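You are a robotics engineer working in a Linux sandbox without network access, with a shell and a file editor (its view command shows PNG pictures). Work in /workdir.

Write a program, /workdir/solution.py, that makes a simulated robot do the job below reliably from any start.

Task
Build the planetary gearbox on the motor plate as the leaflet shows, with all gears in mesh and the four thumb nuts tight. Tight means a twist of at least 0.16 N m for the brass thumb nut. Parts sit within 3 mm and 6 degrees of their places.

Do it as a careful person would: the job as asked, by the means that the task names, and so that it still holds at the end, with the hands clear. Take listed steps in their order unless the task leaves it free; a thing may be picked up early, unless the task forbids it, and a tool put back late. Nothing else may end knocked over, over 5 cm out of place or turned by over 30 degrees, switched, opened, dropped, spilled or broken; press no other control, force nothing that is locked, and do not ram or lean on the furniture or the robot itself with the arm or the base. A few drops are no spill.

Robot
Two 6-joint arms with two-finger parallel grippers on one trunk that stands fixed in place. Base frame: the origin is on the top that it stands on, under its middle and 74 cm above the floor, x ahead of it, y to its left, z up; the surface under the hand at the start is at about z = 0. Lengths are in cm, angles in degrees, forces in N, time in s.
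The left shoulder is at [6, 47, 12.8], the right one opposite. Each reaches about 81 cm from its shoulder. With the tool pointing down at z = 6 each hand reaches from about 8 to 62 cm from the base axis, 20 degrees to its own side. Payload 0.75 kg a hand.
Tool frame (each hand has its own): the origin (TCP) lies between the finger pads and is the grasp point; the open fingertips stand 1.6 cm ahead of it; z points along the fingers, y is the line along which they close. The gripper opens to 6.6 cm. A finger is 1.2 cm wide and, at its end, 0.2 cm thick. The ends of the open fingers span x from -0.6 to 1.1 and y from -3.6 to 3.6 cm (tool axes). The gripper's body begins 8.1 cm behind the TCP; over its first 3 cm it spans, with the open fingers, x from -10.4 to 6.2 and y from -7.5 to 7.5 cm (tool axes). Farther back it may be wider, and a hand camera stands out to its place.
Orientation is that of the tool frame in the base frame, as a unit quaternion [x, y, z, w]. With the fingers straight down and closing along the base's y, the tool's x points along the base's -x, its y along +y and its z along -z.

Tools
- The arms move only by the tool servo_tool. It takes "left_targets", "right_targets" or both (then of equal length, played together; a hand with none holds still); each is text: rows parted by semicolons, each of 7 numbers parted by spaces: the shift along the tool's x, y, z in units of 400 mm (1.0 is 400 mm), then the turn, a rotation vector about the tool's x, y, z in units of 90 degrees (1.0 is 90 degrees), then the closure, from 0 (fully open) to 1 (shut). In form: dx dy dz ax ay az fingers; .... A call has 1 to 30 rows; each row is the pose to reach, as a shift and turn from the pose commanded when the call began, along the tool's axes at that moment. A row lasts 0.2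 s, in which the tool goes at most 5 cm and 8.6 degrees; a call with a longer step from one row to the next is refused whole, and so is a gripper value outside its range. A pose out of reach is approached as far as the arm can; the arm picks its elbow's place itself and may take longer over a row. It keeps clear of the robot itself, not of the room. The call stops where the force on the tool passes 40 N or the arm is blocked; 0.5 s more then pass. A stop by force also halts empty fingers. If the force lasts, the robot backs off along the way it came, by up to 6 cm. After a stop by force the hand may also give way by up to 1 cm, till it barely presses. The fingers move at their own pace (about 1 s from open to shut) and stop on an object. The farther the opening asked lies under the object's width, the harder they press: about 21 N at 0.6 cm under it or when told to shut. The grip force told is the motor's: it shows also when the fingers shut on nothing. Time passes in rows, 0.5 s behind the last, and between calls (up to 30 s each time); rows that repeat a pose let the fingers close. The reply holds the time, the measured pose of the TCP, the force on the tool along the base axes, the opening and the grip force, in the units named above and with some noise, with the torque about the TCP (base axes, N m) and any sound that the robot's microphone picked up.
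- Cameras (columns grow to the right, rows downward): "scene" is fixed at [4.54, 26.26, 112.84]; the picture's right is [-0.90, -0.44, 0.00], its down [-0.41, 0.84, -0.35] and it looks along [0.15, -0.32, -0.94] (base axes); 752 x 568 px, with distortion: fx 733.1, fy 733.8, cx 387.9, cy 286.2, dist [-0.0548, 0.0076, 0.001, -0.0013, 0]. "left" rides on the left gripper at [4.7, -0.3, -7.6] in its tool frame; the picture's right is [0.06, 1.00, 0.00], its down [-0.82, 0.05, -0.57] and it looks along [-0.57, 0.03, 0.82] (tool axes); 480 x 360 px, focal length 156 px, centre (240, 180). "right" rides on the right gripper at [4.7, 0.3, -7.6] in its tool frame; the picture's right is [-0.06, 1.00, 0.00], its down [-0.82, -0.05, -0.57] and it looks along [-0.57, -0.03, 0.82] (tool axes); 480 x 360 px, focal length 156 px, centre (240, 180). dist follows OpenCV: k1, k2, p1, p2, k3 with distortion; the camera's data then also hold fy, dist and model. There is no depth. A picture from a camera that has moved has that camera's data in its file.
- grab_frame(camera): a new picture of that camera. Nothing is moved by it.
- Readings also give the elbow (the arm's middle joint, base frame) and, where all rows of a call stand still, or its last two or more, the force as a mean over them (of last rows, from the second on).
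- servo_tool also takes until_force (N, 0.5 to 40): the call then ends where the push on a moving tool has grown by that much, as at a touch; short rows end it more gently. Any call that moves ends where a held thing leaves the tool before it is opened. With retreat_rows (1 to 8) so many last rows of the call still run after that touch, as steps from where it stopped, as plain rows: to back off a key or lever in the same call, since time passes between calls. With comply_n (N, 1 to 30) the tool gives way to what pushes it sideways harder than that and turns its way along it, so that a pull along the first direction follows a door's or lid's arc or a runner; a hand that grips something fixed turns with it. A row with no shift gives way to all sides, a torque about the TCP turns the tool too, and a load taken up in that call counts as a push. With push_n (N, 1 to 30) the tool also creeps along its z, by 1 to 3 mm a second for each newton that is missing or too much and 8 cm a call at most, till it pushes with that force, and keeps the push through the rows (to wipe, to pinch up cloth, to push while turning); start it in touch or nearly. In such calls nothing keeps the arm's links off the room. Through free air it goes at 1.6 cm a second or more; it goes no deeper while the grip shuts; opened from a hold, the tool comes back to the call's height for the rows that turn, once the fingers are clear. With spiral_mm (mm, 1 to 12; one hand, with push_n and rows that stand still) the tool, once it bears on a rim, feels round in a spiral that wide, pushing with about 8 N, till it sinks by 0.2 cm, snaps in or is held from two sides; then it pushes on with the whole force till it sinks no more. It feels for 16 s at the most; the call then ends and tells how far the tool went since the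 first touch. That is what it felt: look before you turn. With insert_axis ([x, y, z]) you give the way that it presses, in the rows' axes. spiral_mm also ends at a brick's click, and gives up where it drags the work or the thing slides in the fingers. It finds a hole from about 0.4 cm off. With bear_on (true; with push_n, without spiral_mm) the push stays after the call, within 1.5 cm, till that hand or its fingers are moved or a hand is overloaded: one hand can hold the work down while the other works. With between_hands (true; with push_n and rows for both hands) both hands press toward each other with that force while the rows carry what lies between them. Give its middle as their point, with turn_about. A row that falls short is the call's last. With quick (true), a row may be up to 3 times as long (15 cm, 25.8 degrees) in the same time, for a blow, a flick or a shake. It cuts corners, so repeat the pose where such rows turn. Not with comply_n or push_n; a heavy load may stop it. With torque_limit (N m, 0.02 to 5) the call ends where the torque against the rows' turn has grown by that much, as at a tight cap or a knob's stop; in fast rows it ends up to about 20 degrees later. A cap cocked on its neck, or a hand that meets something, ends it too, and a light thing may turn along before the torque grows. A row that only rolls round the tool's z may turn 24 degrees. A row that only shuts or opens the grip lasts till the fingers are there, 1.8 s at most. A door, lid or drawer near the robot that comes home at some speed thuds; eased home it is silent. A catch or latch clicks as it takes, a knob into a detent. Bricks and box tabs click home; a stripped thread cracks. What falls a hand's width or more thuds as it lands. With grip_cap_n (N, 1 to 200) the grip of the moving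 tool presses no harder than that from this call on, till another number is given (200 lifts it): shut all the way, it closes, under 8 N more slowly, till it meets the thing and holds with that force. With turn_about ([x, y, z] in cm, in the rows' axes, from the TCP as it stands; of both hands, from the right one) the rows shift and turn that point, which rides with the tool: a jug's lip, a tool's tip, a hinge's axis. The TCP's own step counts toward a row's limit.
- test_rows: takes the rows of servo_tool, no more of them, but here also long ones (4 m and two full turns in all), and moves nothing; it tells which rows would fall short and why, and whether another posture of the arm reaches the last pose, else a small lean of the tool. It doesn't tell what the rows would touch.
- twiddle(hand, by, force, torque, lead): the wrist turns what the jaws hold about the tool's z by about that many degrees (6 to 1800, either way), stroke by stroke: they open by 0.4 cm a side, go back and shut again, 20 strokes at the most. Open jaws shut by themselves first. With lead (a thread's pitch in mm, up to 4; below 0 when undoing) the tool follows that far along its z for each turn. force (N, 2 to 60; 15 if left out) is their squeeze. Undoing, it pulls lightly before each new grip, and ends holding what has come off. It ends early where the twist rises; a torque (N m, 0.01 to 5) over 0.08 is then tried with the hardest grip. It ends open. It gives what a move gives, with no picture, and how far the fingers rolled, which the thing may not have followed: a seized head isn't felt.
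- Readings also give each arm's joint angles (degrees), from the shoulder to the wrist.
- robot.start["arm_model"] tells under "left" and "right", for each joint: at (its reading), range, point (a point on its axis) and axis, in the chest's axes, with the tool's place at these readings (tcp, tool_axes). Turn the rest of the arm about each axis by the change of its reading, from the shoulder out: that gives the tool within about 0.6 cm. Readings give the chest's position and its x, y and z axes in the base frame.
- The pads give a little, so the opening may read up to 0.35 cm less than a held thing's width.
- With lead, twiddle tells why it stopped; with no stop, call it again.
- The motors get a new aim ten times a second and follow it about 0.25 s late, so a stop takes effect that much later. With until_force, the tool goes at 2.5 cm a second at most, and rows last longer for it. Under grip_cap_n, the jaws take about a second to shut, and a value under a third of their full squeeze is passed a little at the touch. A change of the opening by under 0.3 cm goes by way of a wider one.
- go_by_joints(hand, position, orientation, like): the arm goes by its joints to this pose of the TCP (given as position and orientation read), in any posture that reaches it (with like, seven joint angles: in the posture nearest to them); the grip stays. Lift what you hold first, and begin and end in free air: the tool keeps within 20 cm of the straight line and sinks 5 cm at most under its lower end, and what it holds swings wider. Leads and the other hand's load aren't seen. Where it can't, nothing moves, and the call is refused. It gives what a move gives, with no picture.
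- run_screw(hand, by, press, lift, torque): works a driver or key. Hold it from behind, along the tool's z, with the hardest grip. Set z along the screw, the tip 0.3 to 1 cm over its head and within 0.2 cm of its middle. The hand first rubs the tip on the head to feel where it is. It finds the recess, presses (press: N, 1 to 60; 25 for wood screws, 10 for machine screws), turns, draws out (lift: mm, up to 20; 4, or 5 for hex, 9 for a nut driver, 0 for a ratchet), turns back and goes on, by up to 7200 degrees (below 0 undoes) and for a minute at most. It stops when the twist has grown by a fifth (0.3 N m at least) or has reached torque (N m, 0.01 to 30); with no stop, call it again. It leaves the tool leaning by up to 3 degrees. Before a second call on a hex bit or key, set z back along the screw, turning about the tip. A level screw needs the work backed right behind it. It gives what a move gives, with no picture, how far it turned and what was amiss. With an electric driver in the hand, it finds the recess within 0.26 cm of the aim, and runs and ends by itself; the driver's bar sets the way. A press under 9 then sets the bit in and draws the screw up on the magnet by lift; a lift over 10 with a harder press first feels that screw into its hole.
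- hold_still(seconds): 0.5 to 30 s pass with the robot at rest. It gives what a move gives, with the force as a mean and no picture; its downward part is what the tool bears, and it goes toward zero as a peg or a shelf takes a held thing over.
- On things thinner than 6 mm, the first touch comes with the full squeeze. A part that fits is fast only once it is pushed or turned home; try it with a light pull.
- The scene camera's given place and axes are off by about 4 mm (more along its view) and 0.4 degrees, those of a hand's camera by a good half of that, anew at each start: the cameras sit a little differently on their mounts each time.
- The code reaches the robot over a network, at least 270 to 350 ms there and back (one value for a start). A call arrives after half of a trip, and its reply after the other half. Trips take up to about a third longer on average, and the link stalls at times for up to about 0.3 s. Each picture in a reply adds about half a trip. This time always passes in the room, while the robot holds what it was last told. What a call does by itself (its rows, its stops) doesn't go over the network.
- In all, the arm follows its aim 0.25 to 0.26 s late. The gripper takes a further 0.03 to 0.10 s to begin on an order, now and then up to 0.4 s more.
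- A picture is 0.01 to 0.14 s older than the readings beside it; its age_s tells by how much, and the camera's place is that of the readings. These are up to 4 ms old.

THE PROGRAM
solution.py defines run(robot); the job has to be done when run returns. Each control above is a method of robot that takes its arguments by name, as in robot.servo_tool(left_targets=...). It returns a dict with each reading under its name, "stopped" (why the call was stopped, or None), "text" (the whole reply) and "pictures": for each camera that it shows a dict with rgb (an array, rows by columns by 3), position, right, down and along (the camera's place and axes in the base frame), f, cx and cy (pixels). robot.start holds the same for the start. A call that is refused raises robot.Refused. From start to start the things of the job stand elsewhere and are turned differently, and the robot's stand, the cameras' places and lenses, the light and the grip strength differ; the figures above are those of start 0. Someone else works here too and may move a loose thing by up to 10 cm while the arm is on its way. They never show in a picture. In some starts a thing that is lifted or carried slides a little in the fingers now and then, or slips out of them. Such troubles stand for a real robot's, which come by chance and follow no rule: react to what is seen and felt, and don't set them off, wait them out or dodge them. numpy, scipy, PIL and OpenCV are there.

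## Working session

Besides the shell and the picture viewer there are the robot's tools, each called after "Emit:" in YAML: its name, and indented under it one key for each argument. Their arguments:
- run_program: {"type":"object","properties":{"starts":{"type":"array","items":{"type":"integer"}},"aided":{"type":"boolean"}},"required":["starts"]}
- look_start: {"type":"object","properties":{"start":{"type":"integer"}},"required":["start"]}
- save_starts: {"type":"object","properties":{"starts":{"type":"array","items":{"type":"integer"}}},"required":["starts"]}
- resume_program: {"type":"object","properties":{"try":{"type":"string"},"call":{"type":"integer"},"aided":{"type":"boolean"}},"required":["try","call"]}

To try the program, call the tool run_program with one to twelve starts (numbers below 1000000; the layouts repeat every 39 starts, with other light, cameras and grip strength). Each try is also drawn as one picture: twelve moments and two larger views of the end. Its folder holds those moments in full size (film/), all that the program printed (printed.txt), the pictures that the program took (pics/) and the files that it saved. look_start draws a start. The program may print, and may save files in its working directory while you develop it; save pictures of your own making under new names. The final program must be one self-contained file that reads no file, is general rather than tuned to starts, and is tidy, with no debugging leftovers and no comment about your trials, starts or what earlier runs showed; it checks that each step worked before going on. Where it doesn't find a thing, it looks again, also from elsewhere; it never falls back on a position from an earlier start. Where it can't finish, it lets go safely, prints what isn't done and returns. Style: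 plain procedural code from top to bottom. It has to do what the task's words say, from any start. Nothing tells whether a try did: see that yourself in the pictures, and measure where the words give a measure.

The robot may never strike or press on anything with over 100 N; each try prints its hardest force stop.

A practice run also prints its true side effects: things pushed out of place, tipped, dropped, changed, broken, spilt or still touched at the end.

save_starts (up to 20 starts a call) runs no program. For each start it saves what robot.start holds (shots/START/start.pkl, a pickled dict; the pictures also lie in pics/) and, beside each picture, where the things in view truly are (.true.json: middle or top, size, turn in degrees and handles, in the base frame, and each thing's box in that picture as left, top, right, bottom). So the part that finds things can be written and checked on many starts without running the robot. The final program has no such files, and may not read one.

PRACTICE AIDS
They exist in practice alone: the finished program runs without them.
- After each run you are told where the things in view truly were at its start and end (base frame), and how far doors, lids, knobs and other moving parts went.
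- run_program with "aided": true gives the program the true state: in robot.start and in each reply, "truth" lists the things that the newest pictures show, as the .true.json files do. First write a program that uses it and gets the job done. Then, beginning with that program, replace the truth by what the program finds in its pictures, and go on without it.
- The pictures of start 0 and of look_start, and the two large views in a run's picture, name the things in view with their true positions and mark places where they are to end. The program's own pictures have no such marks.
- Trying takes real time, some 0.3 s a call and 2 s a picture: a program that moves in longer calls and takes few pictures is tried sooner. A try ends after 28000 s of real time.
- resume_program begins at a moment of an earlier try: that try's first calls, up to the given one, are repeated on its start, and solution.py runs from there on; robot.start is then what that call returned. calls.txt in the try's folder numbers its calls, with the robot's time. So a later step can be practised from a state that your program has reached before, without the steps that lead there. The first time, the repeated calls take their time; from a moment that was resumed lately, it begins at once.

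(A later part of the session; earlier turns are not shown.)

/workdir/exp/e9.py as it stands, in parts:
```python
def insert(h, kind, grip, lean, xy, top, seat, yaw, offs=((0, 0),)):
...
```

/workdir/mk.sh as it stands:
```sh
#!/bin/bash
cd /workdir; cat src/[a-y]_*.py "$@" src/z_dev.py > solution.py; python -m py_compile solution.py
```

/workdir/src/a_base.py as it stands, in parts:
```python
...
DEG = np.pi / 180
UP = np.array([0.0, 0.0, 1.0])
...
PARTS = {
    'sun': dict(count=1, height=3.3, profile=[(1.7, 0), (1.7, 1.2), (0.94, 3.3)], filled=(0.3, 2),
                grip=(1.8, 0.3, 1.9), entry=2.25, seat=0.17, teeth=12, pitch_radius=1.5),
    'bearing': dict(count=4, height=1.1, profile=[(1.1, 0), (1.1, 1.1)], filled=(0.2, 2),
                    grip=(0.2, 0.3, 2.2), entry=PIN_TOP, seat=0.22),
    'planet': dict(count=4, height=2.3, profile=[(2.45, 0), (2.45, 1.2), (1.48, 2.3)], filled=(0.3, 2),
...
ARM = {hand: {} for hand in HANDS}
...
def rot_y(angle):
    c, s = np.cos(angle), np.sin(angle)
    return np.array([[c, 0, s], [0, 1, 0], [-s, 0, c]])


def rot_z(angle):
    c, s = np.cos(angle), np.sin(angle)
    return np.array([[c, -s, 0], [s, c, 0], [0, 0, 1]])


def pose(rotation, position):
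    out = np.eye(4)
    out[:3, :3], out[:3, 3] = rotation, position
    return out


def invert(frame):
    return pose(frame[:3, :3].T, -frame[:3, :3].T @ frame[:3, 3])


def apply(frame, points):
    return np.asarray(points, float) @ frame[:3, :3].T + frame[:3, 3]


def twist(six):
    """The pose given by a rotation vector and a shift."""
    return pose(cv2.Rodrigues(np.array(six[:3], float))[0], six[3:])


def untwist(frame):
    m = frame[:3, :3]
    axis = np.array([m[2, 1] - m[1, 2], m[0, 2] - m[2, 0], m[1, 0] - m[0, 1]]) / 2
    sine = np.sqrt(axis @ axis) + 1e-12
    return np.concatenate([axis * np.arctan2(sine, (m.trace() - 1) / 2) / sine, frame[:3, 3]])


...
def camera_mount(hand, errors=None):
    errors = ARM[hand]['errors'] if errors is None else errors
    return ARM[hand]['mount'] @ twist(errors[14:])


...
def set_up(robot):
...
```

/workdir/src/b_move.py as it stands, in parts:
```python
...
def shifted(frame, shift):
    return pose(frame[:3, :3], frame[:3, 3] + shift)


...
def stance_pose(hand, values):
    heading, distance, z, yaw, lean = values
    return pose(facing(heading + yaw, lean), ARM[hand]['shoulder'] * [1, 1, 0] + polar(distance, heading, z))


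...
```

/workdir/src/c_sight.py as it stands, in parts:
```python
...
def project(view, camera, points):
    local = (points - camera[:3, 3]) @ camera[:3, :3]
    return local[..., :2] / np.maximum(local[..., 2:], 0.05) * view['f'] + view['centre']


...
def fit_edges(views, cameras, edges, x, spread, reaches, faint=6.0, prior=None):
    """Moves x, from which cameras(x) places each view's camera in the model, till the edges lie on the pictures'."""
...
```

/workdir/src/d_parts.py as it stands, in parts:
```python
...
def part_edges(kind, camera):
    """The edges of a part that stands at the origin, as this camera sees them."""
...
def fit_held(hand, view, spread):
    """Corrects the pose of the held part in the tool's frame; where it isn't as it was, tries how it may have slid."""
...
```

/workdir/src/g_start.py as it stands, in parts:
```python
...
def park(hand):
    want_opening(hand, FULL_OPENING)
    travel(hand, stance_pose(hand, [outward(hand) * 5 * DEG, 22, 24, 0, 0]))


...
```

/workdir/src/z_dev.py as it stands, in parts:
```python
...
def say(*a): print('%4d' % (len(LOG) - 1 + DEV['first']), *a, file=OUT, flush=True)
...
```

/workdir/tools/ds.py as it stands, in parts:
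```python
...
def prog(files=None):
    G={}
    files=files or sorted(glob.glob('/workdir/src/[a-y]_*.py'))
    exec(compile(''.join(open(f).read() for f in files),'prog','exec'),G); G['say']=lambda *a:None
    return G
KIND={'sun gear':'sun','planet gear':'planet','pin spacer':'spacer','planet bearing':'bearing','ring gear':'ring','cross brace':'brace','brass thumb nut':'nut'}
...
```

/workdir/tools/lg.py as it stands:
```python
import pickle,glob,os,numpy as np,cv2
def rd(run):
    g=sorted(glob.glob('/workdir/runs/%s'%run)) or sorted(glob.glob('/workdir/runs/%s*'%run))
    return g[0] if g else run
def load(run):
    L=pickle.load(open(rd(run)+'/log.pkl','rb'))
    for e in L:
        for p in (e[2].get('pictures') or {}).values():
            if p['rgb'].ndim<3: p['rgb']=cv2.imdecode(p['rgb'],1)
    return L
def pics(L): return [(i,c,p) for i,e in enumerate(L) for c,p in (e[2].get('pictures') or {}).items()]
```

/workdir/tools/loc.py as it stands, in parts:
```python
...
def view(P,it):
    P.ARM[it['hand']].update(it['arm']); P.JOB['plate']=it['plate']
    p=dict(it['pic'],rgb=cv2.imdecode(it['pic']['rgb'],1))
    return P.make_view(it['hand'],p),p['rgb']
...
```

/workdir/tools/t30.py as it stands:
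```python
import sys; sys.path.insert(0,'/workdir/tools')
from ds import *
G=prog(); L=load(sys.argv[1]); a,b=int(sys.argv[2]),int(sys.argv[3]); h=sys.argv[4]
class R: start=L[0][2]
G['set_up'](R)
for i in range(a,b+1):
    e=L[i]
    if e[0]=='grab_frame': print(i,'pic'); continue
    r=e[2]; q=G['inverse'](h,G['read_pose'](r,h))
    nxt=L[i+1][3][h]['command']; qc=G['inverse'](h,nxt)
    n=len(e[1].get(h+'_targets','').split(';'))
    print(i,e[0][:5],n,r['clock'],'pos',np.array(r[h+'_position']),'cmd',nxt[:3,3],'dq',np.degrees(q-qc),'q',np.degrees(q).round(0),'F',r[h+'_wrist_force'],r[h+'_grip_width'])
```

```bash
cd /workdir; python - <<'E'
import glob,re,collections
D=collections.defaultdict(list)
for d in sorted(glob.glob('runs/028_*')):
    kind=None; prev=''
    for line in open(d+'/trace.txt'):
        w=line.split()
        if len(w)>2 and w[1]=='MOVE': kind=w[2]
        if len(w)>2 and w[1]=='worked' and prev=='above':
            n=[float(x) for x in re.findall(r'-?\d+\.?\d*',line[5:])]
            D[kind].append((n[1],n[0]))
        if len(w)>1: prev=w[1]
for k in D: print(k,' '.join('%.2f'%a for a,b in sorted(D[k])))
print('nut off',' '.join('%.2f'%b for b in sorted(b for a,b in D['nut'])))
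E
awk '$1>=205 && $1<=262' runs/028_start44/trace.txt | grep -v plate | cut -c1-150
```

```text
sun 1.18 1.37 1.40 1.48 1.59 1.62 1.70 1.72 1.73 1.75 1.79 1.82
bearing 4.62 4.64 4.72 4.81 4.81 4.82 4.82 4.87 4.87 4.87 4.88 4.92 4.93 4.94 4.94 4.95 4.96 4.99 5.00 5.00 5.00 5.01 5.01 5.01 5.02 5.02 5.02 5.04 5.06 5.07 5.08 5.09 5.09 5.10 5.13 5.13 5.14 5.14 5.14 5.14 5.15 5.16 5.17 5.18 5.18 5.22 5.25 5.26
planet 0.51 0.52 0.57 0.61 0.63 0.63 0.64 0.65 0.68 0.69 0.70 0.70 0.70 0.70 0.70 0.71 0.72 0.72 0.73 0.73 0.74 0.74 0.74 0.75 0.75 0.75 0.75 0.75 0.76 0.77 0.78 0.78 0.79 0.79 0.80 0.82 0.82 0.83 0.83 0.84 0.84 0.84 0.85 0.86 0.89 0.90 0.94 0.98 1.02 1.19 1.20 1.24 1.26 1.28 1.56 1.57 1.63 1.67 1.70 1.73 1.74 1.81 1.94 1.97 2.06
ring 0.46 0.67 0.67 0.73 0.75 0.76 0.77 0.78 0.80 0.82 0.85 0.94
spacer 4.11 4.40 4.50 4.52 4.70 4.71 4.79 4.80 4.89 4.92 4.93 4.94 4.95 4.96 4.96 4.97 4.97 4.98 4.98 4.99 5.01 5.01 5.02 5.02 5.03 5.03 5.03 5.03 5.04 5.06 5.06 5.06 5.08 5.08 5.09 5.09 5.10 5.11 5.11 5.12 5.13 5.14 5.14 5.14 5.15 5.17 5.19 5.20 5.20 5.20 5.21 5.21 5.25 5.28 5.37 5.38 5.39 5.40
brace 4.84 4.86 4.86 4.88 4.92 5.01 5.04 5.06 5.10 5.11 5.12
nut 5.64 5.64 5.67 5.67 5.67 5.67 5.68 5.68 5.69 5.69 5.69 5.70 5.70 5.71 5.71 5.71 5.71 5.72 5.73 5.73 5.73 5.74 5.75 5.75 5.75 5.75 5.75 5.75 5.76 5.76 5.76 5.77 5.77 5.77 5.78 5.78 5.78 5.78 5.78 5.79 5.79 5.79 5.80 5.80 5.82 5.84 5.84 5.85 5.90
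nut off 0.01 0.02 0.03 0.03 0.04 0.04 0.04 0.04 0.04 0.05 0.05 0.05 0.05 0.06 0.06 0.06 0.06 0.07 0.07 0.07 0.07 0.07 0.07 0.07 0.07 0.07 0.07 0.08 0.08 0.08 0.08 0.08 0.09 0.09 0.09 0.09 0.10 0.10 0.11 0.11 0.11 0.14 0.30 0.34 0.37 0.39 0.39 0.44 0.53
 206    seated [-0.02  0.1  -0.06] 0.71 TRUE [30.9, 2.8] yaw 144.0 tilt 0 z 6.0
 206 t 348.8
 206 MOVE planet [45.39  2.49] left (10, 0) 0 2.8 TRUE [45.9, 2.6] yaw -118.0 tilt 0 z 0.0
 208    locate [45.38  2.53  0.29] 355.1 0.91 80 80 by [-0.01  0.04  0.29]
 210    locate [45.37  2.51  0.06] 355.1 0.89 80 80 by [-0.01 -0.02 -0.22]
 213    held [-0.12 -0.36 -0.    0.13  0.   -0.08] 0.88 2.82 
 216    held [ 0.55 -0.34  0.    0.06  0.01 -0.02] 0.78 2.82 
 219    held [ 0.25  1.16 -0.   -0.44  0.04  0.47] 0.61 2.82 SLID
 219    above [0.44 2.41] TRUE [36.1, 2.7] yaw 114.0 tilt 1 z 7.7
 220    worked [0.22 1.7 ] [-2.7, 5.0, 8.2]
 222    held [-1.33 -0.64  0.    0.06 -0.02 -0.02] 0.59 2.82 
 222    above [0.19 1.95] TRUE [35.8, 2.5] yaw 116.0 tilt 3 z 7.2
 223    worked [0.19 1.63] [-2.1, 1.2, 6.4]
 225    held [ 0.51 -0.65  0.    0.07 -0.05 -0.1 ] 0.64 2.82 
 225    above [0.14 1.79] TRUE [36.1, 2.6] yaw 122.0 tilt 1 z 7.3
 226    worked [0.38 1.26] [-2.4, 5.9, 5.9]
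 228    held [-1.17 -1.53 -0.    0.04 -0.02  0.1 ] 0.59 2.78 
 228    above [0.16 1.94] TRUE [35.9, 2.4] yaw 113.0 tilt 8 z 7.0
 229    worked [0.18 1.67] [0.7, -0.1, 12.7]
 231    held [ 0.29 -0.05  0.    0.03 -0.02 -0.05] 0.6 2.78 
 231    above [0.14 1.86] TRUE [35.9, 2.5] yaw 129.0 tilt 3 z 7.1
 232    worked [0.18 1.56] [-3.1, 3.1, 7.2]
 234    held [-0.19 -1.37 -0.    0.01 -0.    0.01] 0.73 2.77 
 234    above [0.09 1.82] TRUE [36.0, 2.5] yaw 119.0 tilt 2 z 7.2
 235    worked [0.28 1.57] [-1.5, 2.6, 7.4]
 235 ASIDE
 240 t 411.0
 240 MOVE planet [36.16 23.84] left (0, 0) 0 0.3 TRUE [36.7, 23.7] yaw -159.0 tilt 0 z 0.0
 242    locate [36.24 23.71  0.06] 315.0 0.88 80 80 by [ 0.08 -0.13  0.06]
 244    locate [36.23 23.7  -0.11] 315.0 0.92 80 80 by [-0.01 -0.01 -0.16]
 247    held [ 0.33 -0.83 -0.   -0.    0.03 -0.01] 0.88 2.85 
 249    held [-1.23  1.01  0.    0.04  0.02  0.  ] 0.66 2.85 
 252    held [ 0.13 -0.36 -0.   -0.05 -0.02  0.05] 0.56 2.85 
 252    above [0.12 1.49] TRUE [36.1, 2.8] yaw 113.0 tilt 0 z 7.2
 253    worked [0.19 1.02] [-1.7, 4.3, 1.6]
 255    held [ 0.6  -1.19 -0.   -0.01 -0.01  0.15] 0.57 2.8 
 255    down [0.19 0.42] [2.5, -3.0, 8.5] TRUE [36.2, 2.6] yaw 117.0 tilt 7 z 5.7
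 258    seated [ 0.07 -0.02  0.3 ] 0.74 TRUE [36.2, 2.6] yaw 118.0 tilt 0 z 6.0
 258 t 437.6
 258 MOVE ring [22.12 20.04] left (0, -1) 0 0.1 TRUE [22.5, 19.9] yaw -50.0 tilt 0 z 0.0
 260    locate [22.05 19.73 -0.12] 281.7 0.82 123 180 by [-0.08 -0.3  -0.12]
 262    locate [22.03 19.73 -0.14] 281.7 0.61 79 180 by [-0.02 -0.01 -0.02]
```

```bash
cd /workdir; awk '$1>=250 && $1<=320' runs/028_start58/trace.txt | grep -v plate | cut -c1-130;  awk '$1>=490 && $1<=540' runs/028_start48/trace.txt | grep -v -E "plate|held" | cut -c1-130
```

```text
 251 t 451.4
 251 MOVE planet [18.11  2.99] left (0, 0) 0 0.3 TRUE [17.1, 2.8] yaw -125.0 tilt 0 z 0.0
 256    locate [17.87  2.69 -0.01] 285.0 0.98 80 80 by [-0.24 -0.3  -0.01]
 258    locate [17.83  2.73  0.02] 285.0 0.89 80 80 by [-0.04  0.04  0.03]
 261    held [ 0.3  -1.44  0.    0.09 -0.04  0.13] 0.69 2.87 
 263    held [ 0.71  0.56 -0.   -0.03  0.    0.03] 0.66 2.87 
 266    held [ 0.45 -0.16 -0.   -0.04  0.01  0.1 ] 0.6 2.87 
 266    above [0.12 2.02] TRUE [36.0, 7.7] yaw -175.0 tilt 2 z 7.5
 267    worked [0.09 0.7 ] [0.0, 1.7, -0.1]
 269    held [-0.54  0.35  0.   -0.02 -0.02  0.02] 0.72 2.87 
 269    down [0.04 0.32] [4.2, -4.7, 1.7] TRUE [36.1, 7.6] yaw -175.0 tilt 2 z 5.9
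 272    seated [0.04 0.06 0.47] 0.74 TRUE [36.1, 7.6] yaw -175.0 tilt 0 z 6.0
 272    RETRY planet True 0.4660981792423735 0.31561637553818755
 275    held [-0.08 -0.27 -0.   -0.11 -0.04  0.14] 0.52 2.8 
 277    held [-0.13 -0.32  0.   -0.12 -0.03  0.17] 0.59 2.8 
 277    above [0.11 2.28] TRUE [36.0, 7.5] yaw -176.0 tilt 0 z 7.4
 278    worked [0.24 1.94] [1.2, 0.4, 14.1]
 280    held [-0.2   0.1   0.   -0.04 -0.    0.11] 0.6 2.76 
 280    above [0.05 2.21] TRUE [35.9, 7.4] yaw -174.0 tilt 2 z 7.1
 281    worked [0.19 2.06] [-2.7, 3.8, 13.9]
 283    held [ 0.72  0.92 -0.    0.01  0.03 -0.06] 0.65 2.76 
 283    above [0.19 1.96] TRUE [36.1, 7.4] yaw -169.0 tilt 2 z 7.0
 284    worked [0.27 1.97] [-0.2, 0.5, 13.8]
 286    held [-0.17  0.28 -0.    0.02 -0.02 -0.12] 0.64 2.76 
 286    above [0.07 1.84] TRUE [35.9, 7.5] yaw -179.0 tilt 3 z 6.9
 287    worked [0.1  1.81] [-0.4, 0.5, 13.9]
 289    held [ 0.    1.11  0.    0.03  0.05 -0.07] 0.67 2.76 
 289    above [0.16 1.91] TRUE [35.8, 7.5] yaw -164.0 tilt 3 z 7.1
 290    worked [0.28 1.74] [-2.4, 3.0, 10.2]
 292    held [ 0.11  0.29 -0.    0.   -0.05 -0.03] 0.64 2.76 
 292    above [0.14 1.99] TRUE [35.8, 7.5] yaw -173.0 tilt 3 z 7.2
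 293    worked [0.23 1.73] [1.3, -2.5, 11.0]
 293 ASIDE
 299 t 539.5
 299 MOVE planet [42.08 35.96] left (0, 0) 0 0.3 TRUE [41.8, 35.7] yaw -52.0 tilt 0 z 0.0
 301    locate [42.35 35.96 -0.01] -15.0 0.98 80 80 by [ 0.27  0.01 -0.01]
 303    locate [42.36 35.95 -0.07] -15.0 0.92 80 80 by [ 0.01 -0.02 -0.06]
 305    locate [42.36 35.94 -0.05] -15.0 0.94 80 80 by [ 0.   -0.01  0.02]
 308    held [ 0.2  -0.69  0.   -0.01 -0.02 -0.  ] 0.88 2.76 
 311    held [-1.25 -0.83 -0.    0.02  0.03  0.08] 0.64 2.76 
 314    held [ 0.4   0.03  0.   -0.08 -0.03  0.11] 0.67 2.76 
 314    above [0.1  2.14] TRUE [36.0, 7.7] yaw -176.0 tilt 2 z 7.6
 315    worked [0.03 0.85] [-1.6, 1.8, -0.4]
 317    held [ 0.05 -0.6   0.   -0.   -0.01  0.17] 0.61 2.76 
 317    down [0.03 0.58] [2.6, -3.9, 0.7] TRUE [36.1, 7.6] yaw -176.0 tilt 2 z 5.9
 318    worked [0.09 0.57] [-2.5, 2.6, 8.5]
 319    held [-0.82 -0.22 -0.    0.02 -0.03  0.03] 0.56 2.76 
 319    down [0.05 0.64] [-2.5, 2.6, 8.5] TRUE [36.1, 7.6] yaw -176.0 tilt 2 z 5.9
 320    worked [0.07 0.64] [-4.6, 4.7, 9.6]
 492    locate [15.13  2.81 -0.13] 75.0 0.7 120 120 by [ 0.13 -0.16 -0.13]
 494    locate [15.14  2.78 -0.12] 75.0 0.75 118 120 by [ 0.01 -0.03  0.01]
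 496    locate [15.12  2.79 -0.1 ] 75.0 0.74 120 120 by [-0.02  0.02  0.02]
 503    above [0.36 6.06] TRUE [14.8, 37.0] yaw -46.0 tilt 0 z 0.0
 504    worked [0.34 5.78] [0.9, 0.1, 12.1]
 506    above [0.26 6.3 ] TRUE [14.8, 37.0] yaw -46.0 tilt 0 z 0.0
 507    worked [0.3  5.76] [-1.2, -3.4, 7.8]
 509    above [0.27 6.39] TRUE [14.8, 37.0] yaw -46.0 tilt 0 z 0.0
 510    worked [0.44 5.77] [-2.7, -2.6, 6.6]
 512    above [0.37 6.28] TRUE [14.8, 37.0] yaw -46.0 tilt 0 z 0.0
 513    worked [0.39 5.78] [-1.2, -1.5, 6.4]
 515    above [0.27 6.34] TRUE [14.8, 37.0] yaw -46.0 tilt 0 z 0.0
 516    worked [0.39 5.84] [0.0, -1.1, 4.8]
 518    above [0.31 6.14] TRUE [14.8, 37.0] yaw -46.0 tilt 0 z 0.0
 519    worked [0.53 5.85] [0.7, 1.4, 9.3]
 519 ASIDE
 524 t 1019.5
 524 MOVE nut [ 29.67 -17.78] right (0, 0) 2 0.1 TRUE [14.8, 37.0] yaw -46.0 tilt 0 z 0.0
 526    locate [ 29.63 -17.71   0.11] 45.0 0.77 120 120 by [-0.03  0.06  0.11]
 528    locate [ 29.65 -17.74   0.13] 45.0 0.8 120 120 by [ 0.02 -0.03  0.02]
 530    locate [ 29.63 -17.75   0.11] 45.0 0.81 120 120 by [-0.02 -0.01 -0.02]
 537    above [0.4  6.18] TRUE [14.8, 37.0] yaw -46.0 tilt 0 z 0.0
 538    worked [0.37 5.78] [-2.2, -4.3, 6.9]
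 540    above [0.16 6.17] TRUE [14.8, 37.0] yaw -46.0 tilt 0 z 0.0
```

```bash
cd /workdir; cat > tools/seq.py <<'E'
import sys,glob,re,pickle,numpy as np,cv2
def build(pattern,out):
    seqs=[]
    for d in sorted(glob.glob('/workdir/runs/'+pattern)):
        L=pickle.load(open(d+'/log.pkl','rb')); kind=None; cur=None
        pl=[t for e in L for t in (e[2].get('truth') or []) if t['name']=='sun gear' and abs(t['foot_top_z'][0]-5.95)<.15 and t['tilt']==0]
        mid=np.mean([t['centre'][:2] for t in pl],0) if pl else None
        lines=open(d+'/trace.txt').readlines()
        for n,line in enumerate(lines):
            w=line.split()
            if len(w)<2 or not w[0].isdigit(): continue
            if w[1] in('MOVE','RETRY'):
                kind=w[2]; cur=[]; seqs.append(dict(run=d[-2:],kind=kind,retry=w[1]=='RETRY',items=cur,mid=mid))
            if w[1]=='held':
                i=int(w[0]); e=L[i]
                if e[0]!='grab_frame': continue
                nx=lines[n+1].split(); what=nx[1] if nx[0]==w[0] else 'study' if not cur else 'over'
                h=e[1]['camera']
                cur.append(dict(call=i,what=what,hand=h,pic=e[2]['pictures'][h],arm=e[3][h],after=L[i+1][3][h],plate=e[4],truth=e[2].get('truth'),sink=(L[i-4][2].get(h+'_position'),L[i-2][2].get(h+'_position'))))
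    pickle.dump([s for s in seqs if s['items']],open(out,'wb')); print(len(seqs))
if __name__=='__main__': build(sys.argv[1],sys.argv[2])
E
python tools/seq.py '028_*' seq28.pkl
cat > tools/t37.py <<'E'
import sys; sys.path.insert(0,'/workdir/tools')
from ds import *; import loc,types,re,copy
G=prog(); P=types.SimpleNamespace(**G); globals().update({k:v for k,v in G.items() if k not in('load','pics','views','truth')})
NAME={v:k for k,v in KIND.items()}
seqs=pickle.load(open('/workdir/seq28.pkl','rb'))
def none(hand,view,st,what): return 0
def old(hand,view,st,what): fit_held(hand,view,[.2,.1,.15] if what=='study' else [.15,.07,.15]); return 0
def anchored(spread):
    def f(hand,view,st,what):
        held,mount=ARM[hand]['held'],camera_mount(hand); a=st.setdefault('a',held['grip'])
        sp=np.r_[[1.5*DEG]*2,3*DEG if held['kind']=='brace' else 1e-4,spread]
        fit=fit_edges([view],lambda y:[invert(a@twist(y))@mount],lambda c:part_edges(held['kind'],c),np.zeros(6),sp,(5,3,2,1.5))
        if fit['share']>.5: held['grip']=a@twist(fit['x'])
        return fit['share']
    return f
def ev(f,name,verbose=0):
    R=[]
    for s in seqs:
        if s['retry'] or s['kind']=='nut': continue
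        held=copy.deepcopy(s['items'][0]['arm']['held']); st={}; sh=[]
        for it in s['items']:
            v,rgb=loc.view(P,it); ARM[it['hand']]['held']=held
            sh.append(f(it['hand'],v,st,it['what']))
            if it['what']=='above':
                est=(invert(it['after']['plate'])@v['tool']@held['grip'])[:3,3]
                T=[t for t in it['truth'] if t['name']==NAME[s['kind']]]
                if T:
                    t=min(T,key=lambda t:np.hypot(*(np.array(t['centre'][:2])-s['mid']-est[:2]))+abs(t['foot_top_z'][0]-5.75-est[2]))
                    ax=(invert(it['after']['plate'])@v['tool']@held['grip'])[:3,2]; c=est+ax*PARTS[s['kind']]['height']/2
                    e=c-np.r_[np.array(t['centre'][:2])-s['mid'],t['centre'][2]-5.75]
                    yaw=np.arctan2(-v['tool'][0,1],v['tool'][1,1]); e=rot_z(-yaw)@e
                    R.append((s['kind'],s['run'],it['call'],e,sh))
                break
    print(name)
    for k in PARTS:
        A=np.array([r[3] for r in R if r[0]==k])
        if len(A): print('  %-8s'%k,'mean',A.mean(0),'sd',A.std(0),'max',abs(A-np.median(A,0)).max(0))
    if verbose:
        for r in sorted(R,key=lambda r:-np.linalg.norm(r[3]))[:verbose]: print('   ',r[:3],r[3],np.array(r[4]))
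if __name__=='__main__':
    ev(none,'none',8); ev(old,'old',0); ev(anchored([.2,.1,.15]),'anch .2 .1 .15',8); ev(anchored([.2,.07,.05]),'anch z .05')
E
python tools/t37.py
```

```text
297
none
  sun      mean [-0.    0.02 -0.16] sd [0.06 0.05 0.08] max [0.11 0.08 0.18]
  bearing  mean [ 0.01  0.   -0.13] sd [0.06 0.04 0.09] max [0.17 0.09 0.36]
  planet   mean [-0.05  0.01 -0.08] sd [0.07 0.04 0.08] max [0.19 0.08 0.17]
  ring     mean [ 0.02  0.03 -0.13] sd [0.18 0.02 0.05] max [0.39 0.04 0.12]
  spacer   mean [ 0.08 -0.   -0.21] sd [0.08 0.04 0.1 ] max [0.22 0.09 0.38]
  brace    mean [-0.03 -0.01 -0.13] sd [0.08 0.03 0.07] max [0.21 0.07 0.17]
    ('spacer', '53', 312) [ 0.22 -0.02 -0.58] [0 0 0]
    ('spacer', '55', 327) [ 0.29 -0.02 -0.31] [0 0 0]
    ('ring', '58', 336) [ 0.35  0.03 -0.21] [0 0 0]
    ('spacer', '48', 283) [-0.06  0.04 -0.4 ] [0 0 0]
    ('spacer', '48', 318) [ 0.17  0.05 -0.34] [0 0 0]
    ('bearing', '46', 162) [ 0.13  0.01 -0.36] [0 0 0]
    ('spacer', '57', 331) [-0.05 -0.   -0.38] [0 0 0]
    ('ring', '48', 242) [ 0.32  0.05 -0.11] [0 0 0]
old
  sun      mean [ 0.07  0.01 -0.16] sd [0.06 0.04 0.09] max [0.12 0.07 0.16]
  bearing  mean [ 0.02 -0.01 -0.12] sd [0.04 0.04 0.06] max [0.11 0.11 0.17]
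  planet   mean [-0.01  0.    0.01] sd [0.08 0.03 0.1 ] max [0.33 0.09 0.38]
  ring     mean [ 0.04  0.04 -0.15] sd [0.08 0.04 0.09] max [0.25 0.09 0.24]
  spacer   mean [ 0.09 -0.01 -0.19] sd [0.07 0.04 0.16] max [0.21 0.08 0.87]
  brace    mean [-0.01 -0.02 -0.03] sd [0.04 0.03 0.04] max [0.06 0.06 0.08]
anch .2 .1 .15
  sun      mean [ 0.07  0.01 -0.16] sd [0.05 0.04 0.07] max [0.09 0.07 0.14]
  bearing  mean [ 0.03 -0.01 -0.12] sd [0.05 0.04 0.06] max [0.17 0.11 0.21]
  planet   mean [-0.03  0.    0.01] sd [0.06 0.03 0.07] max [0.15 0.09 0.2 ]
  ring     mean [ 0.07  0.04 -0.14] sd [0.13 0.04 0.07] max [0.36 0.06 0.14]
  spacer   mean [ 0.08 -0.01 -0.18] sd [0.06 0.04 0.08] max [0.19 0.09 0.31]
  brace    mean [-0.01 -0.02 -0.03] sd [0.04 0.03 0.04] max [0.06 0.06 0.08]
    ('spacer', '53', 312) [ 0.26 -0.04 -0.48] [0.77 0.62 0.48]
    ('ring', '58', 336) [ 0.38  0.1  -0.28] [0.55 0.54 0.51]
    ('spacer', '57', 331) [-0.03  0.03 -0.39] [0.64 0.54 0.54]
    ('spacer', '48', 318) [ 0.24  0.02 -0.29] [0.79 0.76 0.67]
    ('ring', '48', 242) [ 0.28  0.11 -0.21] [0.65 0.58 0.52]
    ('spacer', '58', 414) [ 0.18  0.02 -0.3 ] [0.83 0.81 0.76]
    ('sun', '40', 72) [ 0.13  0.02 -0.3 ] [0.92 0.92 0.83]
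    ('spacer', '58', 371) [ 0.22 -0.01 -0.24] [0.73 0.7  0.68]
anch z .05
  sun      mean [ 0.07  0.01 -0.16] sd [0.06 0.04 0.07] max [0.15 0.08 0.18]
  bearing  mean [ 0.03 -0.01 -0.12] sd [0.07 0.04 0.08] max [0.3  0.11 0.33]
  planet   mean [ 0.02  0.   -0.06] sd [0.05 0.03 0.07] max [0.14 0.09 0.16]
  ring     mean [ 0.06  0.05 -0.13] sd [0.13 0.04 0.05] max [0.33 0.09 0.1 ]
  spacer   mean [ 0.09 -0.01 -0.2 ] sd [0.06 0.04 0.09] max [0.21 0.09 0.38]
  brace    mean [-0.01 -0.02 -0.04] sd [0.04 0.03 0.04] max [0.06 0.06 0.07]
```

```bash
cd /workdir; python - <<'E'
import glob,re,collections
D=collections.defaultdict(list); E=collections.defaultdict(list)
for d in sorted(glob.glob('runs/028_*')):
    kind=None; prev=''
    for line in open(d+'/trace.txt'):
        w=line.split()
        if len(w)>2 and w[1]=='MOVE': kind=w[2]
        if len(w)>2 and w[1]=='seated':
            n=[float(x) for x in re.findall(r'-?\d+\.?\d*',line[5:])]
            D[kind].append((n[2],n[3],n[-1]))
        if len(w)>2 and w[1]=='down' and prev!='worked':
            n=[float(x) for x in re.findall(r'-?\d+\.?\d*',line[5:])]
            E[kind].append((n[1],n[0]))
        if len(w)>1 and w[1] not in('plate','held'): prev=w[1]
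import numpy as np
np.set_printoptions(precision=2,suppress=True,linewidth=200)
for k in D:
    A=np.array(D[k]); print(k,'gap',np.percentile(A[:,0],[0,10,50,90,100]),'share',np.percentile(A[:,1],[0,10,50,90,100]),collections.Counter(A[:,2]).most_common(4))
for k in E:
    A=np.array(E[k]); print(k,'down h',np.percentile(A[:,0],[0,10,50,90,100]),'off',np.percentile(A[:,1],[50,90,100]))
E
grep -h -B1 -A1 SLID runs/028_*/trace.txt | grep -v plate | cut -c1-120 | head -70
```

```text
sun gap [-0.11 -0.05 -0.01  0.07  0.16] share [0.66 0.72 0.84 0.89 0.89] [(np.float64(6.0), 12)]
bearing gap [-0.1  -0.05  0.08  0.14  0.23] share [0.81 0.86 0.92 0.94 0.95] [(np.float64(6.0), 48)]
planet gap [-0.16 -0.08  0.08  0.32  0.47] share [0.35 0.63 0.74 0.8  0.86] [(np.float64(6.0), 49)]
ring gap [-0.05 -0.03  0.    0.02  0.02] share [0.71 0.73 0.77 0.89 0.89] [(np.float64(5.8), 12)]
spacer gap [-0.3  -0.16 -0.05  0.07  0.68] share [0.25 0.31 0.38 0.45 0.5 ] [(np.float64(7.1), 53), (np.float64(7.9), 1)]
brace gap [-0.08 -0.06 -0.02  0.06  0.09] share [0.61 0.61 0.66 0.7  0.71] [(np.float64(9.7), 11)]
nut gap [-0.12  0.02  0.12  0.21  0.28] share [0.58 0.72 0.8  0.88 0.9 ] [(np.float64(0.0), 22), (np.float64(10.7), 20)]
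 286    held [ 0.11  1.07 -0.    0.08  0.01  0.63] 0.28 1.16 SLID
 286    down [0.05 1.14] [0.6, 1.8, 1.1] TRUE [30.8, -2.7] yaw 84.0 tilt 1 z 7.1
--
 305    held [-0.08 -6.73  0.01  0.12  0.    0.38] 0.29 1.2 SLID
 305    down [0.1 1.3] [5.8, 8.3, 1.6] TRUE [36.2, -2.7] yaw 162.0 tilt 2 z 7.3
--
 341    held [ 0.37 -7.9   0.02  0.38  0.    0.11] 0.34 1.16 SLID
 341    down [0.09 1.12] [1.9, 3.1, 1.6] TRUE [36.1, 2.6] yaw -93.0 tilt 1 z 7.2
--
 281    held [ 1.05 -0.1  -0.    0.51 -0.03 -0.48] 0.38 1.21 SLID
 281    down [0.08 1.3 ] [3.2, 9.1, 0.1] TRUE [25.8, 2.3] yaw 94.0 tilt 0 z 7.1
--
 320    held [ 0.26  1.75  0.    0.15 -0.02  0.63] 0.52 1.19 SLID
 320    down [0.2 1.8] [1.6, -1.4, 7.5] TRUE [31.1, 7.6] yaw -29.0 tilt 1 z 7.0
--
 327    RETRY spacer False None 1.8231878246281457
 330    held [ 0.67  1.12 -0.    0.61  0.03  0.14] 0.47 1.14 SLID
--
 338    held [ 0.34 -0.74  0.    0.31  0.04  0.59] 0.4 1.14 SLID
 338    down [0.25 1.48] [-2.8, 5.3, 14.4] TRUE [31.2, 7.6] yaw -37.0 tilt 2 z 7.0
--
 356    held [ 0.62  8.92 -0.05 -0.25 -0.01  0.61] 0.3 1.17 SLID
 356    down [0.14 1.63] [2.9, 8.4, 1.4] TRUE [25.8, 7.7] yaw -139.0 tilt 2 z 7.5
--
 358    held [-0.88  8.35  0.05 -0.59 -0.    0.43] 0.3 1.17 SLID
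 358    down [0.1  1.14] [0.5, 1.7, 5.6] TRUE [25.8, 7.6] yaw -139.0 tilt 2 z 7.0
--
 219    held [ 0.25  1.16 -0.   -0.44  0.04  0.47] 0.61 2.82 SLID
 219    above [0.44 2.41] TRUE [36.1, 2.7] yaw 114.0 tilt 1 z 7.7
--
 291    held [-0.87 -0.31 -0.   -0.59  0.03 -0.46] 0.43 1.22 SLID
 291    down [0.05 1.28] [0.7, 0.9, 2.0] TRUE [30.8, -2.7] yaw 95.0 tilt 1 z 7.1
--
 308    held [-0.46 -6.84  0.06  0.32  0.02 -0.03] 0.45 1.23 SLID
 308    down [0.06 1.25] [3.0, 3.7, 0.5] TRUE [36.1, -2.7] yaw 113.0 tilt 0 z 7.1
--
 311    held [ 0.33 -7.4   0.03  0.61  0.01 -0.59] 0.33 1.21 SLID
 311    down [0.03 1.26] [-0.2, 0.5, 11.6] TRUE [36.2, 17.7] yaw -12.0 tilt 0 z 7.1
--
 328    held [ 0.21  8.38 -0.06  0.28  0.01  0.08] 0.38 1.17 SLID
 328    down [0.06 1.19] [0.4, -1.1, 8.3] TRUE [30.9, 12.4] yaw -172.0 tilt 1 z 7.0
--
 379    held [-0.77 -9.33  0.01  0.15  0.06  0.48] 0.33 1.21 SLID
 379    down [0.03 1.18] [0.8, -0.1, 8.9] TRUE [30.8, 17.7] yaw 43.0 tilt 1 z 7.0
--
 286    held [ 0.21 -7.8  -0.12  0.37  0.06 -0.03] 0.27 1.19 SLID
 286    down [0.05 1.32] [1.8, -1.5, 9.2] TRUE [30.8, 2.7] yaw 18.0 tilt 1 z 7.2
--
 321    held [ 0.37  0.93 -0.   -0.07 -0.01  0.62] 0.51 1.19 SLID
 321    down [0.12 2.03] [5.7, 9.1, 3.1] TRUE [36.2, 2.6] yaw -63.0 tilt 2 z 7.4
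--
 328    RETRY spacer False None 1.8914336838715156
 331    held [ 0.63 -0.34  0.    0.24 -0.04  0.52] 0.48 1.18 SLID
 333    held [ 0.26 -1.11  0.    0.36 -0.02 -0.54] 0.5 1.18 SLID
 333    above [0.15 6.35] TRUE [36.2, 2.7] yaw -58.0 tilt 0 z 11.8
--
 336    held [-0.18 -9.3  -0.01 -0.04  0.01  0.52] 0.47 1.15 SLID
 336    down [0.09 2.02] [2.1, 3.9, 1.2] TRUE [36.1, 2.7] yaw -54.0 tilt 2 z 7.5
--
 338    held [ 0.58  0.04 -0.    0.2  -0.06  0.53] 0.44 1.15 SLID
 338    down [0.13 1.55] [-2.4, -4.3, 9.2] TRUE [36.1, 2.7] yaw -54.0 tilt 3 z 7.0
--
 251    held [ 0.12 -7.14 -0.02  0.31 -0.08 -0.  ] 0.29 1.18 SLID
 251    down [0.08 1.24] [-0.2, 1.3, 9.0] TRUE [30.8, -7.3] yaw -46.0 tilt 0 z 7.0
--
 268    held [ 0.14 -7.59  0.03  0.12 -0.01  0.52] 0.48 1.15 SLID
 268    down [0.03 1.18] [0.6, 1.5, 5.4] TRUE [36.1, -12.7] yaw 113.0 tilt 1 z 7.0
--
 285    held [ 1.19  1.69  0.    0.16 -0.06  0.55] 0.28 1.15 SLID
 285    down [0.07 1.3 ] [0.7, 0.4, 7.2] TRUE [30.8, -12.7] yaw -138.0 tilt 0 z 7.0
```

```bash
cd /workdir; cat > tools/t38.py <<'E'
import sys; sys.path.insert(0,'/workdir/tools')
from t37 import *
CNT=[0,0,0]
def new(spread,lo=.5,hi=.72,slide=None):
    def f(hand,view,st,what):
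        held,mount=ARM[hand]['held'],camera_mount(hand)
        if 'a' not in st: st['a']=held['grip']
        if slide is not None and what=='over' and 's' not in st:
            st['s']=1; m=lambda g:pose(rot_y(slide[2]*DEG),[slide[0],0,slide[1]+1])@shifted(g,-UP)
            st['a'],held['grip']=m(st['a']),m(held['grip'])
        sp=np.r_[[1.5*DEG]*2,3*DEG if held['kind']=='brace' else 1e-4,spread]
        def go(a,x):
            fit=fit_edges([view],lambda y:[invert(a@twist(y))@mount],lambda c:part_edges(held['kind'],c),x,sp,(5,3,2,1.5),prior=np.zeros(6))
            return fit['share'],a@twist(fit['x'])
        share,grip=go(st['a'],untwist(invert(st['a'])@held['grip'])); CNT[0]+=1
        if share>lo: held['grip']=grip
        else:
            CNT[1]+=1
            s2,g2=max((go(pose(rot_y(t*DEG),[x,0,z+1])@shifted(held['grip'],-UP),np.zeros(6)) for x in(-.4,0,.4) for z in(-.5,0,.5) for t in(-8,0,8)),key=lambda f:f[0])
            if s2>hi: held['grip']=st['a']=g2; CNT[2]+=1; share=-s2
        return share
    return f
if __name__=='__main__':
    ev(new([.25,.1,.1]),'new',4); print(CNT); CNT[:]=[0,0,0]
    ev(new([.25,.1,.1],slide=(.5,0,0)),'x .5',0); print(CNT); CNT[:]=[0,0,0]
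    ev(new([.25,.1,.1],slide=(0,-.5,0)),'z -.5',0); print(CNT); CNT[:]=[0,0,0]
    ev(new([.25,.1,.1],slide=(0,0,8)),'tilt 8',0); print(CNT); CNT[:]=[0,0,0]
E
time python tools/t38.py
```

```text
new
  sun      mean [ 0.07  0.01 -0.16] sd [0.06 0.04 0.07] max [0.13 0.07 0.15]
  bearing  mean [ 0.03 -0.01 -0.12] sd [0.06 0.04 0.07] max [0.23 0.11 0.26]
  planet   mean [-0.01  0.   -0.01] sd [0.06 0.03 0.07] max [0.16 0.1  0.17]
  ring     mean [ 0.07  0.05 -0.13] sd [0.12 0.04 0.06] max [0.31 0.1  0.1 ]
  spacer   mean [ 0.09 -0.01 -0.19] sd [0.06 0.04 0.08] max [0.21 0.09 0.34]
  brace    mean [-0.01 -0.02 -0.03] sd [0.04 0.03 0.04] max [0.06 0.06 0.08]
    ('spacer', '53', 312) [ 0.29 -0.01 -0.52] [0.81 0.62 0.6 ]
    ('ring', '58', 336) [ 0.33  0.14 -0.23] [0.57 0.56 0.47]
    ('spacer', '48', 318) [ 0.25  0.01 -0.3 ] [0.79 0.76 0.67]
    ('ring', '48', 242) [ 0.28  0.11 -0.21] [0.6  0.58 0.55]
[562, 6, 0]
x .5
  sun      mean [-0.21  0.01  0.14] sd [0.26 0.04 0.27] max [0.46 0.07 0.46]
  bearing  mean [ 0.   -0.01 -0.08] sd [0.12 0.04 0.16] max [0.27 0.1  0.31]
  planet   mean [-0.1  -0.   -0.01] sd [0.24 0.03 0.2 ] max [0.51 0.08 0.63]
  ring     mean [-0.13  0.03 -0.11] sd [0.22 0.02 0.04] max [0.53 0.04 0.06]
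  spacer   mean [-0.15 -0.01 -0.12] sd [0.21 0.04 0.22] max [0.41 0.09 0.71]
  brace    mean [-0.05 -0.02 -0.04] sd [0.15 0.03 0.04] max [0.48 0.05 0.08]
[562, 224, 142]
z -.5
  sun      mean [-0.19  0.01  0.18] sd [0.05 0.04 0.06] max [0.14 0.07 0.14]
  bearing  mean [-0.14 -0.    0.13] sd [0.08 0.04 0.1 ] max [0.33 0.1  0.32]
  planet   mean [-0.17  0.    0.26] sd [0.09 0.03 0.1 ] max [0.24 0.08 0.34]
  ring     mean [0.06 0.06 0.37] sd [0.13 0.04 0.07] max [0.32 0.07 0.15]
  spacer   mean [-0.09 -0.01  0.19] sd [0.13 0.05 0.21] max [0.34 0.15 0.59]
  brace    mean [-0.02 -0.02  0.  ] sd [0.05 0.03 0.06] max [0.12 0.06 0.13]
[562, 67, 17]
tilt 8
  sun      mean [-0.17  0.01  0.02] sd [0.05 0.04 0.06] max [0.1  0.08 0.14]
  bearing  mean [-0.12 -0.01  0.05] sd [0.05 0.03 0.07] max [0.16 0.09 0.26]
  planet   mean [-0.21  0.    0.09] sd [0.09 0.04 0.11] max [0.3  0.09 0.36]
  ring     mean [-0.05  0.05 -0.08] sd [0.14 0.03 0.05] max [0.32 0.06 0.13]
  spacer   mean [ 0.08 -0.01 -0.18] sd [0.12 0.04 0.14] max [0.33 0.09 0.53]
  brace    mean [-0.01 -0.02 -0.03] sd [0.05 0.03 0.05] max [0.09 0.06 0.11]
[562, 87, 18]
real	2m21.780s
user	2m21.636s
sys	0m0.304s
```

```bash
cd /workdir; cat > tools/t39.py <<'E'
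import sys; sys.path.insert(0,'/workdir/tools')
from t37 import *
R=[]
for s in seqs:
    its=[it for it in s['items'] if it['what'] in('study','over')]
    if len(its)<2 or s['retry']: continue
    g0=s['items'][0]['arm']['held']['grip']; px=[]; sh=[]
    for it in its[:2]:
        v,rgb=loc.view(P,it); mount=camera_mount(it['hand'])
        sp=np.r_[[1.5*DEG]*2,3*DEG if s['kind']=='brace' else 1e-4,.3,.1,.1]
        fit=fit_edges([v],lambda y:[invert(g0@twist(y))@mount],lambda c:part_edges(s['kind'],c),np.zeros(6),sp,(7,5,3,2,1.5))
        px.append(project(v,mount,apply(g0@twist(fit['x']),[0,0,PARTS[s['kind']]['height']]))); sh.append(fit['share'])
    R.append((np.linalg.norm(px[1]-px[0]),s['run'],its[1]['call'],s['kind'],px[1]-px[0],np.array(sh),its[0]['arm']['width'],its[1]['arm']['width']))
R.sort(key=lambda r:-r[0]); print(len(R),np.percentile([r[0] for r in R],[50,90]))
for r in R[:14]: print(*r[1:])
E
python tools/t39.py
```

```text
225 [0.3  0.87]
55 254 ring [ 2.32 -1.73] [0.61 0.59] 0.74 0.74
58 333 ring [1.18 1.97] [0.56 0.56] 0.73 0.73
57 329 spacer [ 1.14 -1.57] [0.5  0.38] 1.18 1.18
44 249 planet [1.2  1.31] [0.88 0.68] 2.85 2.85
57 126 bearing [-0.06 -1.74] [0.92 0.98] 2.04 2.04
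51 228 ring [-1.37 -1.01] [0.77 0.63] 0.82 0.82
58 311 planet [1.12 1.19] [0.89 0.51] 2.76 2.76
56 257 planet [ 1.31 -0.39] [0.67 0.86] 2.81 2.81
46 231 planet [1.3 0.4] [0.74 0.56] 2.87 2.87
53 310 spacer [-0.03 -1.29] [0.88 0.59] 1.16 1.16
57 196 planet [-0.24  1.24] [0.75 0.73] 2.86 2.86
44 428 nut [ 0.47 -1.12] [0.62 0.62] 2.4 2.4
40 240 planet [-1.17 -0.13] [0.72 0.7 ] 2.76 2.76
57 235 planet [0.07 1.17] [0.65 0.73] 2.8 2.8
```

```bash
cd /workdir; awk '$1>=540 && $1<=556' runs/028_start42/trace.txt | grep -v -E "plate|held" | cut -c1-210; awk '$1>=395 && $1<=412' runs/028_start58/trace.txt | grep -v -E "plate|held" | cut -c1-210; python tools/t30.py 028_start57 535 542 left | cut -c1-150;  python tools/t30.py 028_start58 399 406 right | cut -c1-150; python tools/t30.py 028_start42 545 548 left | cut -c1-150; grep -h "robot's body" runs/0*/trace.txt | wc -l; grep -l test_rows exp/*
```

```text
 540    twists [0.04 0.08 0.14 0.24 0.3  0.35]
 543    seated [-0.    0.09  0.14] 0.79 TRUE [7.1, 33.9] yaw 50.0 tilt 0 z 0.0
 543 t 1086.2
 543 MOVE nut [ 6.98 34.1 ] left (-30, 0) [15.  6.  0.] 30.2 TRUE [7.1, 33.9] yaw 50.0 tilt 0 z 0.0
 546    locate [ 6.95 34.   -0.21] 335.1 0.59 96 96 by [-0.03 -0.1  -0.21]
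 547 !! servo_tool None {'left hand out of reach, approached as far as the arm can': "row 2 (row 2: the arm would meet the robot's body; short by 0.4 cm and 0.0 degrees)"}
 548    locate [ 6.92 33.99 -0.15] 335.1 0.64 96 96 by [-0.03 -0.01  0.07]
 549 !! servo_tool None {'left hand out of reach, approached as far as the arm can': "row 1 (row 1: the arm would meet the robot's body; short by 1.0 cm and 1.0 degrees)"}
 550    locate [ 6.92 33.98 -0.04] 335.1 0.67 96 96 by [ 0.   -0.01  0.1 ]
 551 !! servo_tool None {'left hand out of reach, approached as far as the arm can': "row 1 (row 1: the arm would meet the robot's body; short by 1.0 cm and 1.0 degrees)"}
 552    locate [ 6.92 33.98 -0.09] 335.1 0.67 96 96 by [-0.    0.   -0.05]
 553    NOT HELD 0.0
 555 t 1103.3
 555 MOVE nut [ 6.95 34.  ] left (40, 0) [15.  6.  0.] 34.0 TRUE [7.1, 33.9] yaw 50.0 tilt 0 z 0.0
 395    down [0.15 1.26] [1.3, 3.8, 3.5] TRUE [30.8, 7.6] yaw 25.0 tilt 1 z 7.2
 398    seated [ 0.   -0.02 -0.26] 0.43 TRUE [30.8, 7.7] yaw 27.0 tilt 0 z 7.1
 398 t 700.0
 398 MOVE spacer [ 11.41 -29.91] right (20, 0) 0 4.4 TRUE [10.5, -29.9] yaw -27.0 tilt 0 z 0.0
 400    locate [ 11.44 -29.71  -0.09] 97.3 0.88 60 60 by [ 0.03  0.2  -0.09]
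 401 !! servo_tool None {'right hand out of reach, approached as far as the arm can': "row 5 (row 5: the arm would meet the robot's body; short by 0.6 cm and 0.0 degrees)"}
 402    locate [ 11.43 -29.7   -0.08] 97.3 0.87 60 60 by [-0.    0.01  0.01]
 403 !! servo_tool None {'right hand out of reach, approached as far as the arm can': "row 1 (row 1: the arm would meet the robot's body; short by 0.9 cm and 0.0 degrees)"}
 404    locate [ 11.44 -29.72  -0.05] 97.3 0.87 60 60 by [ 0.01 -0.02  0.03]
 405 !! servo_tool None {'right hand out of reach, approached as far as the arm can': "row 1 (row 1: the arm would meet the robot's body; short by 0.7 cm and 0.0 degrees)"}
 406    locate [ 11.44 -29.71  -0.07] 97.3 0.88 60 60 by [ 0.    0.01 -0.02]
535 go_by 1 1072.3 pos [26.33  8.23 13.6 ] cmd [26.27  8.18 14.49] dq [ 0.04  1.08  0.13  0.14 -0.05 -0.07] q [-62.  18.  83.   0.  81.  16.] F [1.5, 
536 servo 20 1077.3 pos [19.3  49.95 17.04] cmd [19.11 49.92 17.13] dq [-0.14  0.59 -0.13 -0.01 -0.26  0.2 ] q [ 19. -35. 133.  -4.  93. -27.] F [2.2,
537 servo 4 1078.8 pos [19.22 49.97 10.18] cmd [19.41 50.03 10.4 ] dq [0.   0.42 0.3  0.   0.05 0.  ] q [ 19. -31. 144.  -4.  78. -26.] F [0.0, 0.7, 1
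538 go_by 1 1079.9 pos [19.2  49.98 10.15] cmd [19.41 50.03 10.4 ] dq [ 0.04  0.43  0.36  0.02 -0.    0.15] q [ 19. -31. 144.  -4.  78. -26.] F [1.3, 
539 servo 11 1082.8 pos [19.28 49.96 10.13] cmd [19.47 50.02 10.35] dq [-0.    0.42  0.3  -0.    0.05 -0.  ] q [ 18. -31. 144.  -4.  77. -27.] F [0.4,
540 go_by 1 1085.0 pos [19.24 49.97 10.09] cmd [19.47 50.02 10.35] dq [ 0.2   0.48  0.37 -0.07  0.05  0.37] q [ 18. -31. 144.  -4.  77. -26.] F [1.0, 
541 servo 6 1087.0 pos [19.55 50.35  7.97] cmd [19.76 50.48  8.17] dq [0.   0.57 0.3  0.   0.05 0.  ] q [ 32. -13. 141. -13.  82. -23.] F [-0.4, -0.7,
542 servo 12 1090.5 pos [19.62 50.33  9.65] cmd [19.81 50.45  9.86] dq [-0.    0.57  0.3  -0.    0.05 -0.  ] q [ 32. -15. 139. -13.  86. -24.] F [-0.2
399 servo 18 705.1 pos [ 10.6  -30.88   7.52] cmd [ 10.67 -30.78   7.53] dq [ 0.52 -0.02 -0.09 -0.61  0.34  0.75] q [ 58. -42. 157.  17.  53. -45.] F 
400 pic
401 servo 6 707.5 pos [ 10.66 -30.76   3.66] cmd [ 10.8  -30.55   3.89] dq [ 0.    0.28  0.3  -0.    0.05  0.  ] q [ 58. -35. 162.  21.  40. -50.] F [
402 pic
403 servo 2 709.1 pos [ 10.66 -30.77   3.61] cmd [ 10.8  -30.56   3.84] dq [ 0.    0.28  0.3  -0.    0.05  0.  ] q [ 58. -35. 162.  21.  40. -50.] F [
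404 pic
405 servo 2 710.6 pos [ 10.65 -30.81   3.59] cmd [ 10.79 -30.6    3.82] dq [-0.    0.28  0.3  -0.    0.05  0.  ] q [ 58. -35. 163.  21.  40. -50.] F [
406 pic
545 servo 15 1092.5 pos [ 7.8  33.58  6.75] cmd [ 7.87 33.5   6.63] dq [-0.38 -0.3  -0.05  0.24  0.38 -0.83] q [-59. -16. 146. -16.  76. -28.] F [0.1,
546 pic
547 servo 6 1094.4 pos [ 7.8  33.67  5.22] cmd [ 7.95 33.43  5.4 ] dq [0.   0.51 0.3  0.   0.05 0.  ] q [-59. -14. 147. -16.  72. -26.] F [0.5, 0.1, 2
548 pic
58
```

Emit:
look_start:
  start: 57

```text
clock: 0.0
left_position: [31.73, 15.52, 26.16]
left_orientation: [0.002, 1.0, 0.007, -0.005]
left_wrist_force: [0.0, -0.3, -0.3]
left_wrist_torque: [0.03, 0.0, 0.01]
left_grip_width: 6.59
left_grasp_force: 0.1
left_joint angles: [50.8, 10.7, 0.0, 69.8, 0.0, 100.5, 50.5]
left_elbow: [13.21, 38.19, 41.19]
right_position: [33.13, -12.2, 26.16]
right_orientation: [-0.002, 1.0, -0.006, -0.004]
right_wrist_force: [-0.4, -0.1, 0.9]
right_wrist_torque: [-0.04, 0.01, 0.0]
right_grip_width: 6.59
right_grasp_force: 0.0
right_joint angles: [52.1, 18.6, 0.0, 58.4, 0.0, 103.9, 51.8]
right_elbow: [15.41, -35.0, 39.3]
chest position: [-0.01, -0.0, 12.81]
chest axes: [[1.0, 0.0004, 0.0], [-0.0004, 1.0, 0.0], [0.0, 0.0, 1.0]]
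pictures: runs/029_start57/pics/000_scene.png, runs/029_start57/pics/000_right.png, runs/029_start57/pics/000_left.png
```

View /workdir/runs/029_start57/pics/000_scene.png

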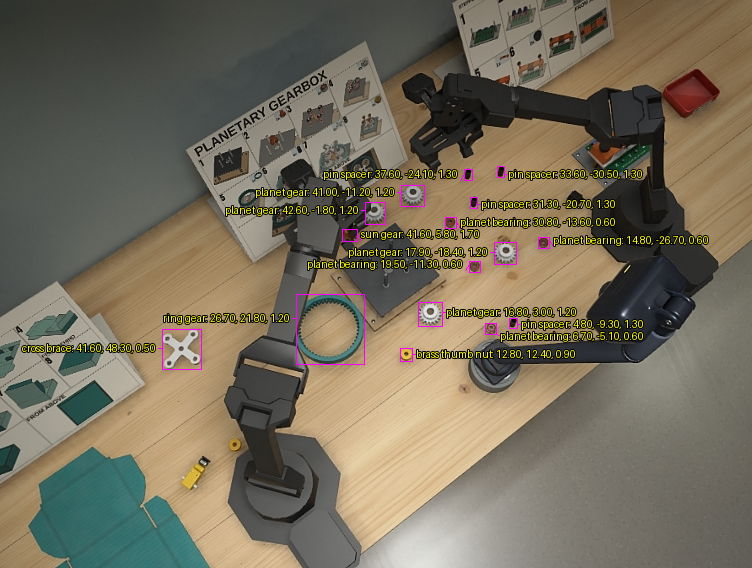

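```bash
cd /workdir; cat > exp/probe.py <<'E'

def main(robot):
    set_up(robot); hand='left'
    park('right'); park('left')
    import json
    for d,yaws,lean in ((13,range(-165,180,15),0),(13,range(-165,180,15),20),(13,[0],0),(25,[0],0)):
        rows=[]
        for y in yaws:
            t=stance_pose(hand,[10*DEG,d,2.3,y*DEG,lean*DEG]); s=untwist(invert(ARM[hand]['command'])@t)
            rows.append(' '.join('%.5f'%v for v in (*s[3:]/40,*s[:3]/(90*DEG),0)))
        try:
            r=robot.r.test_rows(left_targets=';'.join(rows)); say(d,lean,{k:v for k,v in r.items() if k!='truth'})
        except robot.Refused as e: say('refused',e)
E
./mk.sh exp/probe.py
```

```text
(no output)
```

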